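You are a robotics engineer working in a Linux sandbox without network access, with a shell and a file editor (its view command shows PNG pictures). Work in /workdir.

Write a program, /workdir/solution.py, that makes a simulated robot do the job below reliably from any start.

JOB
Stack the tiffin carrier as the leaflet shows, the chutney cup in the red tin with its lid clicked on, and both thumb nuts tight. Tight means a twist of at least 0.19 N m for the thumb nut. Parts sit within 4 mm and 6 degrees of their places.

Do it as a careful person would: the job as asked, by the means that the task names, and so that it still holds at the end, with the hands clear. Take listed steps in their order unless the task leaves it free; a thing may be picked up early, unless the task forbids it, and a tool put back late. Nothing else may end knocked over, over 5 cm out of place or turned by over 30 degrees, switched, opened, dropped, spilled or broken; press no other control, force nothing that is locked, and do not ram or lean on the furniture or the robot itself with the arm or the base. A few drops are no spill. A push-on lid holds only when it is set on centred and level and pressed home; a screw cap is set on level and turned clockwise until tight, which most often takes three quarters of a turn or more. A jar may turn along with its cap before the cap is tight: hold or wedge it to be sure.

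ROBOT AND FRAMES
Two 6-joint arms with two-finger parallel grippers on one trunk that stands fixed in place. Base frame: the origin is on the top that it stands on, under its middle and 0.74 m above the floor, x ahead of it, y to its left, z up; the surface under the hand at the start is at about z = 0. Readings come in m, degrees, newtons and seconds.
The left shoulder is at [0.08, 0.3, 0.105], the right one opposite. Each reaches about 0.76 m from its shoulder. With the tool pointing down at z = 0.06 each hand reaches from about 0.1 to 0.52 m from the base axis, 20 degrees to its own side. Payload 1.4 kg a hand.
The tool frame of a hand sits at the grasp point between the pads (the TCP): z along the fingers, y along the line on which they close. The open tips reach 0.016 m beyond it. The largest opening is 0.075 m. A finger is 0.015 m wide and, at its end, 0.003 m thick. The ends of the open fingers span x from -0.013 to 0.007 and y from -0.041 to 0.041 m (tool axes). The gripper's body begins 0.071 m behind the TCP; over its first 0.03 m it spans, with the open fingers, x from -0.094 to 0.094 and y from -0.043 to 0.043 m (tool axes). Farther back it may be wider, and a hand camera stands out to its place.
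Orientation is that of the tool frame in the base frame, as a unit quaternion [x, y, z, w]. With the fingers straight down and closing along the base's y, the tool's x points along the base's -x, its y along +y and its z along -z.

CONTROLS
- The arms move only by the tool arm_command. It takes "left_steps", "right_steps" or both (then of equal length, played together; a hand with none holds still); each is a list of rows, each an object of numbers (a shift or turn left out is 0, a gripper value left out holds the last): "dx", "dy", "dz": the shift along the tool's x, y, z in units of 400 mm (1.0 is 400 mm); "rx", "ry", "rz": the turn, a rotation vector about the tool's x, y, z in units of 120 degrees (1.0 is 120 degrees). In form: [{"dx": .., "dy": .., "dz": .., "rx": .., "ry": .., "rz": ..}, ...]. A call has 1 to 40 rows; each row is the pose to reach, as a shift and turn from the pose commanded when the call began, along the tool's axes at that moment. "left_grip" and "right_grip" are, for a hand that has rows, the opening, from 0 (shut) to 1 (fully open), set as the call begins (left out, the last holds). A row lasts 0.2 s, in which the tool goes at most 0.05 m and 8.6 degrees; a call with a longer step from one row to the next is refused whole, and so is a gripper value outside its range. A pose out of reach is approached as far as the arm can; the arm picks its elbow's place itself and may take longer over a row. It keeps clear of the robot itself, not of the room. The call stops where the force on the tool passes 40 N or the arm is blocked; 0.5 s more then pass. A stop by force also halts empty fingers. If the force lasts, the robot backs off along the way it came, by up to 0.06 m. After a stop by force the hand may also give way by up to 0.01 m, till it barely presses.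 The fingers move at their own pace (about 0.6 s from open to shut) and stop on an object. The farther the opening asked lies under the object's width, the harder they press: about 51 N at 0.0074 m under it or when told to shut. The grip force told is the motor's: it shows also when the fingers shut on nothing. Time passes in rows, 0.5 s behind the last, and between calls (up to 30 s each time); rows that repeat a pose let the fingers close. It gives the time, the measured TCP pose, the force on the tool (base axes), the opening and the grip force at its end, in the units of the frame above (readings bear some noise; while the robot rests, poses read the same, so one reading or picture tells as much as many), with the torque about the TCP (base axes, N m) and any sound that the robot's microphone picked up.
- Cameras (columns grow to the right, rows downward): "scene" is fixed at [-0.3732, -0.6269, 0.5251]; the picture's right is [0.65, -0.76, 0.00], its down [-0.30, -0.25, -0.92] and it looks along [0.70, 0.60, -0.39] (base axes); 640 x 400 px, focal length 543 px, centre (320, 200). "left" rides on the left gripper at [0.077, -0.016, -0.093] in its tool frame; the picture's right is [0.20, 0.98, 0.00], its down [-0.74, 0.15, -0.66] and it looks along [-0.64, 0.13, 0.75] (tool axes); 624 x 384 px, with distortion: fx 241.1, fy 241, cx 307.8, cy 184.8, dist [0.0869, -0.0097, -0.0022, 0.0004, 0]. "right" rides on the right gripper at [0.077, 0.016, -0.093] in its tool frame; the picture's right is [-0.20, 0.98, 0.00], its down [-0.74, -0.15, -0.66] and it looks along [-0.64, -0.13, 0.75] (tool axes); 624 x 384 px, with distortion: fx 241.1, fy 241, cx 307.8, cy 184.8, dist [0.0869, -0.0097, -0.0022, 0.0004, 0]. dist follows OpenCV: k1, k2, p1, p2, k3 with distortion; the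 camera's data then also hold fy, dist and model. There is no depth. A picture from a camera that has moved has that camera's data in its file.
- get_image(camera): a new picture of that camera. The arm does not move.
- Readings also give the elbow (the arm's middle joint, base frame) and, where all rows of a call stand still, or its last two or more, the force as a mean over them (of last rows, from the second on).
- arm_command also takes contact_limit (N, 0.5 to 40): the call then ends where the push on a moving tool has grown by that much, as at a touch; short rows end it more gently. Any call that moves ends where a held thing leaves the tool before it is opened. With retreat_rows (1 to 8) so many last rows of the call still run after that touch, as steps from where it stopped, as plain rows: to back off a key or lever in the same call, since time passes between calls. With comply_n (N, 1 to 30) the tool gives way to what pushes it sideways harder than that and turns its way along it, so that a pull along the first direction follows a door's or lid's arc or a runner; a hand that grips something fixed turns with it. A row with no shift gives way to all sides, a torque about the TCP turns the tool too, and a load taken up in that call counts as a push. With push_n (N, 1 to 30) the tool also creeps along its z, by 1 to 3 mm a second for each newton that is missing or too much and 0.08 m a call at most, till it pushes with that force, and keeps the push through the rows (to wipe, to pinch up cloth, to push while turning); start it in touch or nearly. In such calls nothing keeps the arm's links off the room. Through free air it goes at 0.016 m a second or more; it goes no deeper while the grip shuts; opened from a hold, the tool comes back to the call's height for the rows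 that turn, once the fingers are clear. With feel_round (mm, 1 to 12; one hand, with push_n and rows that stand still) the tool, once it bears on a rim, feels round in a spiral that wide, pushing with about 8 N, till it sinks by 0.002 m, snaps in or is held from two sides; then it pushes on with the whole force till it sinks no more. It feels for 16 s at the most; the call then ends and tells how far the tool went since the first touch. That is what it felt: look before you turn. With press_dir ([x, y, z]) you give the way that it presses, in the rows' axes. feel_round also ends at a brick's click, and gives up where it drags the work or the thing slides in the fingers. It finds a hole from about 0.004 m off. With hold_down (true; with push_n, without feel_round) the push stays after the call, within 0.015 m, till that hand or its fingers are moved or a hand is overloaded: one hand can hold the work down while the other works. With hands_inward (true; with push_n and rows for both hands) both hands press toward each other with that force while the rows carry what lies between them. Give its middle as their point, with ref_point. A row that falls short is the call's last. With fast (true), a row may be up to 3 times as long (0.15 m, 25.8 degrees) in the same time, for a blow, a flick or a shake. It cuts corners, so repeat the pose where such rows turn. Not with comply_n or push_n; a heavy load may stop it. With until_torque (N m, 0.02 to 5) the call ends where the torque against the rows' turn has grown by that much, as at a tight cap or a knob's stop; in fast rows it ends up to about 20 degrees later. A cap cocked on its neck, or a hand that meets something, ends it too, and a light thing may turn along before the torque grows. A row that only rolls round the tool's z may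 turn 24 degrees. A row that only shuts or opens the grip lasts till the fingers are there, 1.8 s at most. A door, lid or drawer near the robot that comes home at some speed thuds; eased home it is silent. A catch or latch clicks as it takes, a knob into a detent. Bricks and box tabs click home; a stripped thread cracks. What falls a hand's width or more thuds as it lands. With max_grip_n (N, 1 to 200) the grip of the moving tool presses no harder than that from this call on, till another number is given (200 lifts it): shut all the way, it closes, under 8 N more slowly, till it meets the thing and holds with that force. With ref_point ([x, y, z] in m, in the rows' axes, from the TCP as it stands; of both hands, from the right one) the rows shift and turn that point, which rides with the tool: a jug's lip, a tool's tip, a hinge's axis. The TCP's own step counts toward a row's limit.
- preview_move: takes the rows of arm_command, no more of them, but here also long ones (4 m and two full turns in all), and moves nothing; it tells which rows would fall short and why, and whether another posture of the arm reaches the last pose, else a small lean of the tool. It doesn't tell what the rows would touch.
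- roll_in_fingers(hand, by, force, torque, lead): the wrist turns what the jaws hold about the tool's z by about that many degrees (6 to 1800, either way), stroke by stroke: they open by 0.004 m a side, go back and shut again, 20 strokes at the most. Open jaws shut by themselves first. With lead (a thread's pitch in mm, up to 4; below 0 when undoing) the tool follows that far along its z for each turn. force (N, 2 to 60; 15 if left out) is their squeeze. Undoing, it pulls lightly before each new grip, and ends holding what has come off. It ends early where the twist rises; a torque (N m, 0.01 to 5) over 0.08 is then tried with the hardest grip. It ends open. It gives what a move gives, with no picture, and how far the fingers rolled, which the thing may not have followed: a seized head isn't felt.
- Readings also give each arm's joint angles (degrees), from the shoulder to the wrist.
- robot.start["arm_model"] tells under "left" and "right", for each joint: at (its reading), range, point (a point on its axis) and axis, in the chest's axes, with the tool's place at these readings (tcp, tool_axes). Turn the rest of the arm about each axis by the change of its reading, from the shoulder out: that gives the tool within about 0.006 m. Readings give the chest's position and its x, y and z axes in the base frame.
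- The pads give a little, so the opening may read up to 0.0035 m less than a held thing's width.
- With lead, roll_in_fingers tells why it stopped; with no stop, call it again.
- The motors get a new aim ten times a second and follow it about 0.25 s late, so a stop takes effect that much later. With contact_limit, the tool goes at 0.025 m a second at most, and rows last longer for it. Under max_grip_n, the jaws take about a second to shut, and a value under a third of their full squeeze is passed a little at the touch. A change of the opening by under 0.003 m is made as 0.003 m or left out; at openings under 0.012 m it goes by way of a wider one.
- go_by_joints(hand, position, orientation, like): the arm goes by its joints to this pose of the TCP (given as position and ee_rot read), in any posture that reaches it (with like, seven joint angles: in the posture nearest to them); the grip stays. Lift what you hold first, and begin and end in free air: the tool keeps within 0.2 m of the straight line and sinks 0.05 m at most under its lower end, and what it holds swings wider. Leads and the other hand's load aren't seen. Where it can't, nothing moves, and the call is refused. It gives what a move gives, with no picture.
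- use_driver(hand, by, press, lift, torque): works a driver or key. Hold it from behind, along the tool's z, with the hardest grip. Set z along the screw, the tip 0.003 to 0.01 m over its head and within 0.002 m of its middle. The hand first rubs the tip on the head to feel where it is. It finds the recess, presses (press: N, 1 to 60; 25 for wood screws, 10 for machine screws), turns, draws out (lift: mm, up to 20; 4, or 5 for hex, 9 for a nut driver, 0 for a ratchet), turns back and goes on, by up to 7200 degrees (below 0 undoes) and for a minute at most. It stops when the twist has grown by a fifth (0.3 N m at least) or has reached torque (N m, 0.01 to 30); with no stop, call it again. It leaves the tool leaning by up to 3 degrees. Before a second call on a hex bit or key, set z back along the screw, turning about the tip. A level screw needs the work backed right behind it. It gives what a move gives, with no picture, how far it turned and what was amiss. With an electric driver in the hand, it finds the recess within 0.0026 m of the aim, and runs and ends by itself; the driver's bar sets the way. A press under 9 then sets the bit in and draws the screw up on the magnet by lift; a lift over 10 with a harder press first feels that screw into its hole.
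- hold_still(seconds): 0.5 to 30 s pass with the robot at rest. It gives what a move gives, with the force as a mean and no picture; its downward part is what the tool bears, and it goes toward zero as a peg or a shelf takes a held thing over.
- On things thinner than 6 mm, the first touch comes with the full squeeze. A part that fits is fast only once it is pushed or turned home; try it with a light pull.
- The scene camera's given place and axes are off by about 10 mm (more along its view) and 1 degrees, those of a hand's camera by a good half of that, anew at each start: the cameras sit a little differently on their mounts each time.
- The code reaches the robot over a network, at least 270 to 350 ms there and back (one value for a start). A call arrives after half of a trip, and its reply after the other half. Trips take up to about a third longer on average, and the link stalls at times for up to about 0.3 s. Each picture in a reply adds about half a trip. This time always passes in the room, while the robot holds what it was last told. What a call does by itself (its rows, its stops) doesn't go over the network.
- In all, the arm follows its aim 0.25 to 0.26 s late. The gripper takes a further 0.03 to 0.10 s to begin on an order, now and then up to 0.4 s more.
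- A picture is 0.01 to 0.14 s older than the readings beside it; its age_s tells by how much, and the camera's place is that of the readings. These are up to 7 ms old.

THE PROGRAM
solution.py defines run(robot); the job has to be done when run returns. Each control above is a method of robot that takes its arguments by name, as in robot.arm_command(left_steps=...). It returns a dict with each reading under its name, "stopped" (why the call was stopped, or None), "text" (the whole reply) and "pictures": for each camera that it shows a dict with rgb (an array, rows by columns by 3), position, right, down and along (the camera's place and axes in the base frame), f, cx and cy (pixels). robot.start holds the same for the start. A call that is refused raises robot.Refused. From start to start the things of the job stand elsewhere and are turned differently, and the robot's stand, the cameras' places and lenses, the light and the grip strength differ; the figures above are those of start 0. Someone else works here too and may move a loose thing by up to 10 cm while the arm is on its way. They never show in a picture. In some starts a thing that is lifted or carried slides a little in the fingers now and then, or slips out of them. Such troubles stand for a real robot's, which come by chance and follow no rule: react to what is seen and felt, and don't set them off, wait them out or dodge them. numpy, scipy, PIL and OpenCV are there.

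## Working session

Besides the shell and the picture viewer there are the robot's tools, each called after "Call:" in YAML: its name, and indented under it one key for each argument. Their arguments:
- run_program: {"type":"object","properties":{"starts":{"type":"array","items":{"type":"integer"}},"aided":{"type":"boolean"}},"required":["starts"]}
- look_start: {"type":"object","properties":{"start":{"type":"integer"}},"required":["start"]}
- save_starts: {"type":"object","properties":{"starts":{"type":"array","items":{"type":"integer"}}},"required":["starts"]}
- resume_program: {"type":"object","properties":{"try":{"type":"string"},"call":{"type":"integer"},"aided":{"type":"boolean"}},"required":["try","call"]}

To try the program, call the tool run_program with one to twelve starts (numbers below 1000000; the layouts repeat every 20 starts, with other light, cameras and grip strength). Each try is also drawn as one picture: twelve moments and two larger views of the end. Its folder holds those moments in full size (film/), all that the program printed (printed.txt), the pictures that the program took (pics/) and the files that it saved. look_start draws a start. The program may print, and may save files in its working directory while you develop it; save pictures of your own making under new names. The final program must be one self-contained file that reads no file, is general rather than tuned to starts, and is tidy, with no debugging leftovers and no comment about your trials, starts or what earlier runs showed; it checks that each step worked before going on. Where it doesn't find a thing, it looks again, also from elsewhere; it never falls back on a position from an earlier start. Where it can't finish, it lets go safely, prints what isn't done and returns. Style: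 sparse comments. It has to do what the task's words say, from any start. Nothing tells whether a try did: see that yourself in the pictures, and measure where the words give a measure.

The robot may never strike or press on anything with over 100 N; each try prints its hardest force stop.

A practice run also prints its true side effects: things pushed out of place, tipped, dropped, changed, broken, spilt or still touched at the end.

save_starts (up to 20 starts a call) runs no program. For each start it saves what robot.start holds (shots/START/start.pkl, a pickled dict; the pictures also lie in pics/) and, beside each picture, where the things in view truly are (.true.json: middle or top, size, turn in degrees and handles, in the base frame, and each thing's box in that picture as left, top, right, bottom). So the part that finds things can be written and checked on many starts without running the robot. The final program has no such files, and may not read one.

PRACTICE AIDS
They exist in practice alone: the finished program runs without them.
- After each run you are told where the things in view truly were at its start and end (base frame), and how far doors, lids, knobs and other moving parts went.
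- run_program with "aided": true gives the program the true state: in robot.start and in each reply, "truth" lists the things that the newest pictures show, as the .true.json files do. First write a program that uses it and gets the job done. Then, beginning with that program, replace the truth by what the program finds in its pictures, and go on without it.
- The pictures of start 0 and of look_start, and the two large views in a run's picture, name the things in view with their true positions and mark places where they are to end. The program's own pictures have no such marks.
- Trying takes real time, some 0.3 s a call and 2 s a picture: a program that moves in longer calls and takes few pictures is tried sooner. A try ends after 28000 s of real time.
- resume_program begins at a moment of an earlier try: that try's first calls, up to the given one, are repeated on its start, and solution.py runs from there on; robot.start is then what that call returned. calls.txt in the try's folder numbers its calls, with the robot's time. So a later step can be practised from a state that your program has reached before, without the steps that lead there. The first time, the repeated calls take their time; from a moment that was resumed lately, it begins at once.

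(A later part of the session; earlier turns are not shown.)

Call:
run_program:
  starts: [18,19,3,6]
  aided: true

```text
start 18: the program ran to its end; ended at 1174 s after 396 calls; force stops 0; side effects: none; picture: runs/031_start18/film.png
truly, at the start (base frame, m): tiffin frame middle [0.274, -0.127, 0.106], turned 3.0 degrees; green tiffin tin middle [0.394, -0.532, 0.028], turned -88.0 degrees; blue tiffin tin middle [0.248, 0.17, 0.028], turned -95.0 degrees; yellow tiffin tin middle [0.234, -0.319, 0.029], turned 65.0 degrees; red tiffin tin middle [0.392, 0.17, 0.028], turned -84.0 degrees; chutney cup middle [0.445, 0.037, 0.016], turned 3.0 degrees; tiffin lid middle [0.408, -0.315, 0.017], turned -3.0 degrees; tiffin handle middle [0.309, -0.502, 0.025], turned -92.0 degrees; chutney cup lid middle [0.335, 0.035, 0.009], turned -90.0 degrees; thumb nut middle [0.27, 0.035, 0.011], turned -90.0 degrees; thumb nut middle [0.212, 0.008, 0.011], turned -73.0 degrees; large tiffin tray middle [0.325, -0.44, 0.006], turned -92.0 degrees; small tiffin tray middle [0.32, 0.125, 0.006], turned -90.0 degrees; tiffin leaflet middle [0.59, 0.17, 0.133], turned -90.0 degrees; roti cloth middle [0.156, 0.581, 0.013], its own corners [[0.08, 0.586, 0.001], [0.156, 0.628, 0.001], [0.282, 0.632, 0.001], [0.169, 0.53, 0.001]], 30% lying open
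truly, at the end (base frame, m): tiffin frame middle [0.274, -0.127, 0.106], turned 3.0 degrees; green tiffin tin middle [0.394, -0.532, 0.028], turned -88.0 degrees; blue tiffin tin middle [0.248, 0.17, 0.028], turned -95.0 degrees; yellow tiffin tin middle [0.234, -0.319, 0.029], turned 65.0 degrees; red tiffin tin middle [0.394, 0.169, 0.028], turned -84.0 degrees; chutney cup middle [0.393, 0.168, 0.024], turned -165.0 degrees; tiffin lid middle [0.408, -0.315, 0.017], turned -3.0 degrees; tiffin handle middle [0.25, -0.524, 0.013], turned 30.0 degrees; chutney cup lid middle [0.339, 0.053, 0.009], turned 141.0 degrees; thumb nut middle [0.269, 0.032, 0.011], turned -168.0 degrees; thumb nut middle [0.212, 0.008, 0.011], turned -73.0 degrees; large tiffin tray middle [0.325, -0.44, 0.006], turned -92.0 degrees; roti cloth middle [0.156, 0.581, 0.013], its own corners [[0.08, 0.586, 0.001], [0.156, 0.628, 0.001], [0.282, 0.632, 0.001], [0.169, 0.53, 0.001]], 30% lying open; small tiffin tray middle [0.32, 0.125, 0.006], turned -90.0 degrees
Setback: the handle has been moved.
Setback: no hand can take the handle to its place.
Setback: the first thumb nut has rolled away.

start 19: the program ran to its end; ended at 857 s after 292 calls; force stops 0; side effects: none; picture: runs/031_start19/film.png
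truly, at the start (base frame, m): tiffin frame middle [0.288, -0.115, 0.106], turned 175.0 degrees; green tiffin tin middle [0.459, -0.505, 0.028], turned -78.0 degrees; blue tiffin tin middle [0.298, 0.17, 0.028], turned -95.0 degrees; yellow tiffin tin middle [0.268, -0.327, 0.029], turned -118.0 degrees; red tiffin tin middle [0.442, 0.17, 0.028], turned -84.0 degrees; chutney cup middle [0.465, 0.035, 0.016], turned -90.0 degrees; tiffin lid middle [0.435, -0.329, 0.017], turned -86.0 degrees; tiffin handle middle [0.306, -0.527, 0.025], turned -83.0 degrees; chutney cup lid middle [0.385, 0.035, 0.009], turned -90.0 degrees; thumb nut middle [0.322, 0.015, 0.011], turned -118.0 degrees; thumb nut middle [0.253, 0.015, 0.011], turned 90.0 degrees; large tiffin tray middle [0.376, -0.426, 0.006], turned -82.0 degrees; small tiffin tray middle [0.37, 0.125, 0.006], turned -90.0 degrees; tiffin leaflet middle [0.645, 0.173, 0.133], turned -91.0 degrees; roti cloth middle [0.206, 0.581, 0.013], its own corners [[0.13, 0.586, 0.001], [0.206, 0.628, 0.001], [0.332, 0.632, 0.001], [0.219, 0.53, 0.001]], 30% lying open
truly, at the end (base frame, m): tiffin frame middle [0.288, -0.115, 0.106], turned 175.0 degrees; green tiffin tin middle [0.459, -0.505, 0.028], turned -78.0 degrees; blue tiffin tin middle [0.298, 0.17, 0.028], turned -95.0 degrees; yellow tiffin tin middle [0.268, -0.327, 0.029], turned -118.0 degrees; red tiffin tin middle [0.442, 0.17, 0.028], turned -84.0 degrees; chutney cup middle [0.444, 0.17, 0.024], turned -85.0 degrees; tiffin lid middle [0.435, -0.329, 0.017], turned -86.0 degrees; tiffin handle middle [0.304, -0.529, 0.025], turned -120.0 degrees; chutney cup lid middle [0.384, 0.038, 0.009], turned -63.0 degrees; thumb nut middle [0.294, 0.027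, 0.011], turned -31.0 degrees; thumb nut middle [0.253, 0.015, 0.011], turned 90.0 degrees; roti cloth middle [0.206, 0.581, 0.013], its own corners [[0.13, 0.586, 0.001], [0.206, 0.628, 0.001], [0.332, 0.632, 0.001], [0.219, 0.53, 0.001]], 30% lying open; large tiffin tray middle [0.376, -0.426, 0.006], turned -82.0 degrees

start 3: the program ran to its end; ended at 902 s after 300 calls; force stops 0; side effects: none; picture: runs/031_start3/film.png
truly, at the start (base frame, m): tiffin frame middle [0.356, -0.091, 0.106], turned -85.0 degrees; green tiffin tin middle [0.445, -0.482, 0.028], turned -84.0 degrees; blue tiffin tin middle [0.296, 0.21, 0.028], turned -98.0 degrees; yellow tiffin tin middle [0.296, -0.308, 0.028], turned -91.0 degrees; red tiffin tin middle [0.439, 0.203, 0.028], turned -87.0 degrees; chutney cup middle [0.455, 0.067, 0.016], turned -93.0 degrees; tiffin lid middle [0.434, -0.275, 0.017], turned 81.0 degrees; tiffin handle middle [0.301, -0.486, 0.025], turned -80.0 degrees; chutney cup lid middle [0.375, 0.071, 0.009], turned -93.0 degrees; thumb nut middle [0.31, 0.074, 0.011], turned -93.0 degrees; thumb nut middle [0.253, 0.077, 0.011], turned -93.0 degrees; large tiffin tray middle [0.37, -0.394, 0.006], turned -88.0 degrees; small tiffin tray middle [0.365, 0.162, 0.006], turned -93.0 degrees; tiffin leaflet middle [0.64, 0.22, 0.133], turned -90.0 degrees; roti cloth middle [0.206, 0.631, 0.013], its own corners [[0.13, 0.636, 0.001], [0.206, 0.678, 0.001], [0.332, 0.682, 0.001], [0.219, 0.58, 0.001]], 30% lying open
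truly, at the end (base frame, m): tiffin frame middle [0.356, -0.091, 0.106], turned -85.0 degrees; green tiffin tin middle [0.445, -0.482, 0.028], turned -84.0 degrees; blue tiffin tin middle [0.296, 0.21, 0.028], turned -98.0 degrees; yellow tiffin tin middle [0.296, -0.308, 0.028], turned -91.0 degrees; red tiffin tin middle [0.44, 0.203, 0.028], turned -87.0 degrees; chutney cup middle [0.441, 0.203, 0.024], turned -123.0 degrees; tiffin lid middle [0.434, -0.275, 0.017], turned 81.0 degrees; tiffin handle middle [0.3, -0.485, 0.025], turned -59.0 degrees; chutney cup lid middle [0.371, 0.07, 0.009], turned 142.0 degrees; thumb nut middle [0.305, 0.082, 0.011], turned -42.0 degrees; thumb nut middle [0.253, 0.077, 0.011], turned -93.0 degrees; large tiffin tray middle [0.37, -0.394, 0.006], turned -88.0 degrees; roti cloth middle [0.206, 0.631, 0.013], its own corners [[0.13, 0.636, 0.001], [0.206, 0.678, 0.001], [0.332, 0.682, 0.001], [0.219, 0.58, 0.001]], 30% lying open; small tiffin tray middle [0.365, 0.162, 0.006], turned -93.0 degrees
Setback: the hands can't meet.
Setback: it slipped out of the fingers.

start 6: the program ran to its end; ended at 555 s after 196 calls; force stops 0; side effects: tiffin seal is still touched; picture: runs/031_start6/film.png
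truly, at the start (base frame, m): tiffin frame middle [0.312, 0.012, 0.106], turned 101.0 degrees; green tiffin tin middle [0.444, -0.383, 0.028], turned -86.0 degrees; blue tiffin tin middle [0.298, 0.32, 0.028], turned -95.0 degrees; yellow tiffin tin middle [0.28, -0.187, 0.028], turned -57.0 degrees; red tiffin tin middle [0.442, 0.32, 0.028], turned -84.0 degrees; chutney cup middle [0.493, 0.196, 0.016], turned 74.0 degrees; tiffin lid middle [0.466, -0.172, 0.017], turned 16.0 degrees; tiffin handle middle [0.3, -0.384, 0.025], turned -82.0 degrees; chutney cup lid middle [0.385, 0.185, 0.009], turned -90.0 degrees; thumb nut middle [0.32, 0.185, 0.011], turned -90.0 degrees; thumb nut middle [0.263, 0.185, 0.011], turned -90.0 degrees; small tiffin tray middle [0.37, 0.275, 0.006], turned -90.0 degrees; large tiffin tray middle [0.372, -0.294, 0.006], turned -90.0 degrees; tiffin leaflet middle [0.64, 0.32, 0.133], turned -90.0 degrees
truly, at the end (base frame, m): tiffin frame middle [0.312, 0.012, 0.106], turned 101.0 degrees; green tiffin tin middle [0.444, -0.383, 0.028], turned -86.0 degrees; blue tiffin tin middle [0.305, 0.277, 0.028], turned -95.0 degrees; yellow tiffin tin middle [0.28, -0.187, 0.028], turned -57.0 degrees; red tiffin tin middle [0.442, 0.32, 0.028], turned -84.0 degrees; chutney cup middle [0.443, 0.32, 0.024], turned 160.0 degrees; tiffin lid middle [0.466, -0.172, 0.017], turned 16.0 degrees; tiffin handle middle [0.3, -0.384, 0.025], turned -82.0 degrees; chutney cup lid middle [0.445, 0.063, 0.144], turned 30.0 degrees; thumb nut middle [0.32, 0.185, 0.011], turned -90.0 degrees; thumb nut middle [0.263, 0.185, 0.011], turned -90.0 degrees; small tiffin tray middle [0.37, 0.275, 0.006], turned -90.0 degrees; tiffin leaflet middle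 [0.64, 0.32, 0.133], turned -90.0 degrees; large tiffin tray middle [0.372, -0.294, 0.006], turned -90.0 degrees
Setback: there is no room to set the cup lid down.
Setback: there is no room to set the cup lid down.
Setback: there is no room to set the cup lid down.
Setback: there is no room to set the cup lid down.
Setback: there is no room to set the cup lid down.
Setback: there is no room to set the cup lid down.
Setback: there is no room to set the cup lid down.
Setback: there is no room to set the cup lid down.
Setback: there is no room to set the cup lid down.
Setback: there is no room to set the cup lid down.
unfinished there is no room to set the cup lid down
Setback: there is no room to set the cup lid down.
Setback: there is no room to set the cup lid down.
Setback: there is no room to set the cup lid down.
Setback: there is no room to set the cup lid down.
Setback: there is no room to set the cup lid down.
Setback: there is no room to set the cup lid down.
Setback: there is no room to set the cup lid down.
Setback: there is no room to set the cup lid down.
Setback: there is no room to set the cup lid down.
Setback: there is no room to set the cup lid down.
unfinished there is no room to set the cup lid down
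Setback: the hands can't meet.
Setback: there is no room to set the cup lid down.
Setback: there is no room to set the cup lid down.
Setback: there is no room to set the cup lid down.
Setback: there is no room to set the cup lid down.
Setback: there is no room to set the cup lid down.
Setback: there is no room to set the cup lid down.
Setback: there is no room to set the cup lid down.
Setback: there is no room to set the cup lid down.
Setback: there is no room to set the cup lid down.
unfinished there is no room to set the cup lid down
Traceback (most recent call last):
  File "solution.py", line 2638, in main
    job.withdraw()
    ~~~~~~~~~~~~^^
  File "solution.py", line 2488, in withdraw
    self.recover(patience=0)
    ~~~~~~~~~~~~^^^^^^^^^^^^
  File "solution.py", line 2467, in recover
    self.set_aside(self.holder(), step)
    ~~~~~~~~~~~~~~^^^^^^^^^^^^^^^^^^^^^
  File "solution.py", line 2163, in set_aside
    raise Setback("there is no room to set the %s down" % thing.name)
<run_path>.Setback: there is no room to set the cup lid down
```

```bash
cd /workdir; ls; wc -l src/*.py; grep -E "note (DROP|GOT|PUT|UNF|orient)|setback|refound" runs/031_start*/trace.txt | head -100
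```

```text
build.sh
final.py
final_024.py
final_027.py
pics
runs
shots
solution.py
src
src_020
src_022
src_023
src_024
src_025
src_027
start0
tmp
   293 src/arm.py
    92 src/dev.py
   884 src/job.py
   173 src/kin.py
   255 src/picture.py
   136 src/plan.py
   415 src/scene.py
    92 src/shapes.py
   154 src/things.py
   110 src/track.py
    23 src/x1.py
    24 src/x2.py
    28 src/x3.py
    74 src/x4.py
    41 src/x5.py
    58 src/x6.py
    64 src/x_base.py
  2916 total
runs/031_start18/trace.txt:  44  144.8 note GOT chutney cup [444.   41.1  74.6   0.1   3.1] [444, 40, 74, 99, 0, 0]
runs/031_start18/trace.txt:  47  155.4 note DROP chutney cup 50
runs/031_start18/trace.txt:  57  183.0 note orient 8 [(11, 0.65, 1.0), (26, 0.7, 1.0), (25, 0.69, 1.0)]
runs/031_start18/trace.txt:  57  183.0 refound chutney cup [453.5  29.2   8.1   0.2  12.7] [453, 30, 1, 40, -125, 14]
runs/031_start18/trace.txt:  68  215.4 note GOT chutney cup [454.1  35.1  84.8   0.1  11.5] [451, 34, 77, 115, -126, 14]
runs/031_start18/trace.txt:  70  221.8 note DROP chutney cup 32
runs/031_start18/trace.txt:  81  257.2 note orient 0 [(18, 0.76, 1.0), (21, 0.65, 1.0), (19, 0.67, 1.0)]
runs/031_start18/trace.txt:  81  257.2 refound chutney cup [440.2  38.5   4.   -0.    2. ] [442, 39, 4, 28, -134, 0]
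runs/031_start18/trace.txt:  91  288.2 note GOT chutney cup [439.   41.8  78.5  -0.3   3.3] [440, 41, 78, 102, -134, 0]
runs/031_start18/trace.txt:  93  297.5 note DROP chutney cup 62
runs/031_start18/trace.txt: 105  339.2 note orient 0 [(17, 0.81, 1.0), (23, 0.67, 1.0), (25, 0.72, 1.0)]
runs/031_start18/trace.txt: 105  339.2 refound chutney cup [441.8  35.1   1.2  -0.    1.6] [443, 34, 4, 28, -123, 0]
runs/031_start18/trace.txt: 156  468.9 note PUT chutney cup [391.1 170.2  11.3 -46.6   1.2] [393, 168, 12, 36, -165, 0]
runs/031_start18/trace.txt: 168  506.1 note GOT cup lid [333.7  35.7  95.6  -0.1   0.8] [334, 36, 94, 104, -90, 0]
runs/031_start18/trace.txt: 171  518.2 note DROP cup lid 53
runs/031_start18/trace.txt: 180  539.6 note orient 0 [(50, 0.88, 1.0), (42, 0.88, 1.0), (50, 0.9, 1.0)]
runs/031_start18/trace.txt: 180  539.6 refound cup lid [317.5  23.    4.9   0.    0.7] [319, 23, 4, 14, 47, 0]
runs/031_start18/trace.txt: 189  566.3 note GOT cup lid [318.1  25.7  94.3   0.1   2.3] [319, 24, 94, 104, 47, 0]
runs/031_start18/trace.txt: 204  598.4 note GOT handle [ 301.  -498.5   58.7   87.8    1.7] [305, -499, 54, 97, -92, 1]
runs/031_start18/trace.txt: 206  607.3 note DROP handle 50
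runs/031_start18/trace.txt: 296  890.6 refound handle [ 262.  -546.4   14.   106.6   97.6] [283, -536, -1, 26, -73, 98]
runs/031_start18/trace.txt: 304  915.4 setback the handle has been moved
runs/031_start18/trace.txt: 307  921.2 setback no hand can take the handle to its place
runs/031_start18/trace.txt: 317  952.6 refound handle [ 260.7 -540.4   15.7  106.7   96.8] [283, -536, -1, 26, -73, 98]
runs/031_start18/trace.txt: 326  971.6 note GOT handle [ 259.2 -539.7   72.6  106.5   99. ] [281, -534, 52, 82, -73, 98]
runs/031_start18/trace.txt: 343 1011.0 note GOT first thumb nut [268.5  38.9  90.6   0.6   1. ] [269, 38, 90, 105, -85, 1]
runs/031_start18/trace.txt: 345 1022.7 note DROP first thumb nut 52
runs/031_start18/trace.txt: 350 1035.2 refound cup lid [338.8  50.7   1.6   0.    2.1] [339, 50, 4, 14, 144, 0]
runs/031_start18/trace.txt: 355 1049.8 note orient 175 [(7, 0.61, 0.76), (22, 0.69, 0.94), (27, 0.76, 0.97)]
runs/031_start18/trace.txt: 355 1049.8 refound first thumb nut [ 325.    11.9   17.8 -100.   179.7] [326, 12, 4, 19, -54, 180]
runs/031_start18/trace.txt: 383 1125.3 note GOT first thumb nut [434.   74.  170.4   7.  100.6] [434, 67, 156, 188, 16, 100]
runs/031_start18/trace.txt: 393 1158.3 setback the first thumb nut has rolled away
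runs/031_start19/trace.txt:  42  143.3 note GOT chutney cup [464.4  35.7  79.8  -0.1   2.7] [464, 36, 79, 103, -90, 0]
runs/031_start19/trace.txt:  44  153.5 note DROP chutney cup 59
runs/031_start19/trace.txt:  52  174.4 note orient 0 [(20, 0.76, 1.0), (14, 0.61, 1.0), (20, 0.71, 1.0)]
runs/031_start19/trace.txt:  52  174.4 refound chutney cup [492.9  68.9   3.6   0.    1.1] [495, 69, 4, 28, 49, 0]
runs/031_start19/trace.txt:  63  206.9 note GOT chutney cup [491.8  71.5  78.7   0.1   3.3] [492, 71, 79, 104, 49, 1]
runs/031_start19/trace.txt:  65  214.1 note DROP chutney cup 30
runs/031_start19/trace.txt:  76  246.7 note orient 0 [(28, 0.75, 1.0), (25, 0.68, 1.0), (25, 0.67, 1.0)]
runs/031_start19/trace.txt:  76  246.7 refound chutney cup [483.5  31.9   5.4  -0.    1.4] [485, 33, 4, 28, 17, 0]
runs/031_start19/trace.txt:  89  283.8 note GOT chutney cup [484.8  33.5  82.6   0.1   2.9] [485, 34, 83, 107, 17, 0]
runs/031_start19/trace.txt:  92  297.7 note DROP chutney cup 82
runs/031_start19/trace.txt: 101  322.8 note orient 1 [(42, 0.85, 1.0), (18, 0.66, 1.0), (18, 0.67, 1.0)]
runs/031_start19/trace.txt: 101  322.8 refound chutney cup [488.4  42.1   4.5  -0.    1.6] [489, 44, 4, 28, -85, 0]
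runs/031_start19/trace.txt: 145  425.8 note PUT chutney cup [442.5 170.1  11.5  -1.2   1.4] [444, 170, 12, 36, -85, 0]
runs/031_start19/trace.txt: 160  466.8 note GOT cup lid [383.9  35.8  93.2  -0.    2. ] [383, 37, 93, 103, -90, 1]
runs/031_start19/trace.txt: 162  476.3 note DROP cup lid 52
runs/031_start19/trace.txt: 171  504.4 note orient 0 [(25, 0.94, 1.0), (47, 0.81, 1.0), (38, 0.79, 1.0)]
runs/031_start19/trace.txt: 171  504.4 refound cup lid [393.5  26.9   4.2  -0.    0.6] [393, 28, 4, 14, -64, 0]
runs/031_start19/trace.txt: 183  538.6 note GOT cup lid [392.1  28.   95.2  -0.2   1.8] [392, 29, 95, 106, -64, 0]
runs/031_start19/trace.txt: 200  573.0 note GOT handle [ 301.2 -521.7   58.    96.5    1.1] [302, -522, 53, 97, -83, 1]
runs/031_start19/trace.txt: 202  579.8 note DROP handle 23
runs/031_start19/trace.txt: 209  600.6 refound handle [ 299.7 -527.1    7.5  159.4    4.5] [300, -528, 4, 54, -21, 4]
runs/031_start19/trace.txt: 220  627.1 note GOT handle [ 298.5 -524.7   65.5  159.1    4.6] [297, -523, 56, 108, -21, 4]
runs/031_start19/trace.txt: 241  689.3 note GOT first thumb nut [322.7  11.1  89.5  -0.2   2.1] [321, 13, 87, 102, -120, 1]
runs/031_start19/trace.txt: 243  699.0 note DROP first thumb nut 87
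runs/031_start19/trace.txt: 253  732.7 note orient 174 [(13, 0.67, 0.89), (19, 0.72, 0.97), (25, 0.75, 0.94)]
runs/031_start19/trace.txt: 253  732.7 refound first thumb nut [298.6  23.6  19.    0.1 177.7] [298, 25, 4, 19, 118, 180]
runs/031_start19/trace.txt: 284  822.5 note GOT first thumb nut [448.6 -82.4 141.2   4.1  88.2] [446, -73, 126, 162, -1, 88]
runs/031_start3/trace.txt:  43  144.7 note GOT chutney cup [455.9  69.7  78.3  -0.2   2.5] [454, 69, 79, 103, -93, 0]
runs/031_start3/trace.txt:  45  154.1 note DROP chutney cup 68
runs/031_start3/trace.txt:  53  171.0 note orient 5 [(39, 0.88, 1.0), (22, 0.74, 1.0), (21, 0.72, 1.0)]
runs/031_start3/trace.txt:  53  171.0 refound chutney cup [422.2  54.1   3.3  -0.    1.2] [422, 54, 4, 28, -87, 0]
runs/031_start3/trace.txt:  64  206.5 note GOT chutney cup [423.6  54.8  78.    0.1   2.5] [422, 54, 78, 103, -87, 0]
runs/031_start3/trace.txt:  66  216.3 note DROP chutney cup 44
runs/031_start3/trace.txt:  76  246.6 note orient 0 [(42, 0.89, 1.0), (39, 0.78, 1.0), (24, 0.77, 1.0)]
runs/031_start3/trace.txt:  76  246.6 refound chutney cup [455.3  60.9   4.3  -0.    1.1] [454, 60, 4, 28, -155, 0]
runs/031_start3/trace.txt:  86  280.8 note GOT chutney cup [455.5  59.3  79.6  -0.1   2.2] [454, 59, 79, 104, -155, 0]
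runs/031_start3/trace.txt:  88  292.9 note DROP chutney cup 65
runs/031_start3/trace.txt:  96  317.3 note orient 1 [(23, 0.76, 1.0), (23, 0.74, 1.0), (28, 0.73, 1.0)]
runs/031_start3/trace.txt:  96  317.3 refound chutney cup [483.3  59.5   3.3  -0.    0.4] [482, 61, 4, 28, -119, 0]
runs/031_start3/trace.txt: 140  420.2 note PUT chutney cup [441.4 203.7  12.2  -3.9   1.4] [441, 203, 12, 36, -123, 0]
runs/031_start3/trace.txt: 152  453.6 note GOT cup lid [371.5  74.9  94.4  -0.2   1.9] [371, 74, 93, 104, -92, 1]
runs/031_start3/trace.txt: 155  465.1 note DROP cup lid 67
runs/031_start3/trace.txt: 165  498.3 note orient 160 [(15, 0.58, 0.93), (23, 0.68, 1.0), (48, 0.71, 1.0)]
runs/031_start3/trace.txt: 165  498.3 refound cup lid [429.7   8.5  16.6 179.6 157.1] [428, 9, -2, 30, 8, 158]
runs/031_start3/trace.txt: 177  547.5 setback the hands can't meet
runs/031_start3/trace.txt: 193  601.5 note GOT cup lid [204.4 -41.  150.2 -69.7 102.8] [205, -37, 113, 186, 114, 103]
runs/031_start3/trace.txt: 214  654.8 note GOT handle [ 301.  -485.9   59.2   99.4    0.1] [303, -487, 58, 100, -80, 0]
runs/031_start3/trace.txt: 216  664.2 note DROP handle 53
runs/031_start3/trace.txt: 223  683.9 refound handle [ 311.4 -491.7    1.9  160.3    0.6] [312, -494, 4, 45, -19, 0]
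runs/031_start3/trace.txt: 232  702.7 note GOT handle [ 310.1 -492.5   58.3  160.1    2.2] [310, -492, 58, 100, -20, 1]
runs/031_start3/trace.txt: 248  735.2 setback it slipped out of the fingers
runs/031_start3/trace.txt: 261  779.1 note orient 0 [(13, 0.87, 1.0), (24, 0.79, 1.0), (24, 0.8, 1.0)]
runs/031_start3/trace.txt: 261  779.1 refound first thumb nut [307.8  80.5   4.9   0.1   2.5] [306, 79, 4, 19, -99, 0]
runs/031_start3/trace.txt: 271  808.5 note GOT first thumb nut [306.5  81.4  89.1   0.2   2.7] [305, 80, 88, 102, -98, 1]
runs/031_start3/trace.txt: 273  816.0 note DROP first thumb nut 57
runs/031_start3/trace.txt: 281  836.4 note orient 1 [(19, 0.85, 1.0), (26, 0.85, 1.0), (25, 0.85, 1.0)]
runs/031_start3/trace.txt: 281  836.4 refound first thumb nut [301.   65.9   3.4   0.    2.7] [299, 65, 4, 19, -99, 0]
runs/031_start3/trace.txt: 292  873.0 note GOT first thumb nut [299.3  68.8  86.5   0.1   2.5] [298, 68, 85, 100, -99, 0]
runs/031_start6/trace.txt:  45  146.1 note GOT chutney cup [490.8 198.8  80.2  -0.1   3.8] [491, 197, 80, 104, 74, 1]
runs/031_start6/trace.txt:  47  154.9 note DROP chutney cup 63
runs/031_start6/trace.txt:  55  176.7 note orient 11 [(38, 0.9, 1.0), (23, 0.66, 1.0), (16, 0.65, 1.0)]
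runs/031_start6/trace.txt:  55  176.7 refound chutney cup [505.1 209.1   6.7   0.1  12.8] [501, 208, 3, 38, 95, 14]
runs/031_start6/trace.txt:  69  217.5 note GOT chutney cup [499.7 212.9  82.8   0.    9.8] [497, 211, 78, 112, 97, 13]
runs/031_start6/trace.txt:  71  225.3 note DROP chutney cup 39
runs/031_start6/trace.txt:  80  246.0 note orient 0 [(24, 0.71, 1.0), (21, 0.65, 1.0), (24, 0.65, 1.0)]
runs/031_start6/trace.txt:  80  246.0 refound chutney cup [482.2 202.2   5.5   0.    1. ] [482, 199, 4, 28, 54, 0]
runs/031_start6/trace.txt:  95  285.6 note GOT chutney cup [482.2 202.   82.6   0.1   3.2] [482, 200, 83, 107, 54, 0]
runs/031_start6/trace.txt:  97  294.4 note DROP chutney cup 63
```

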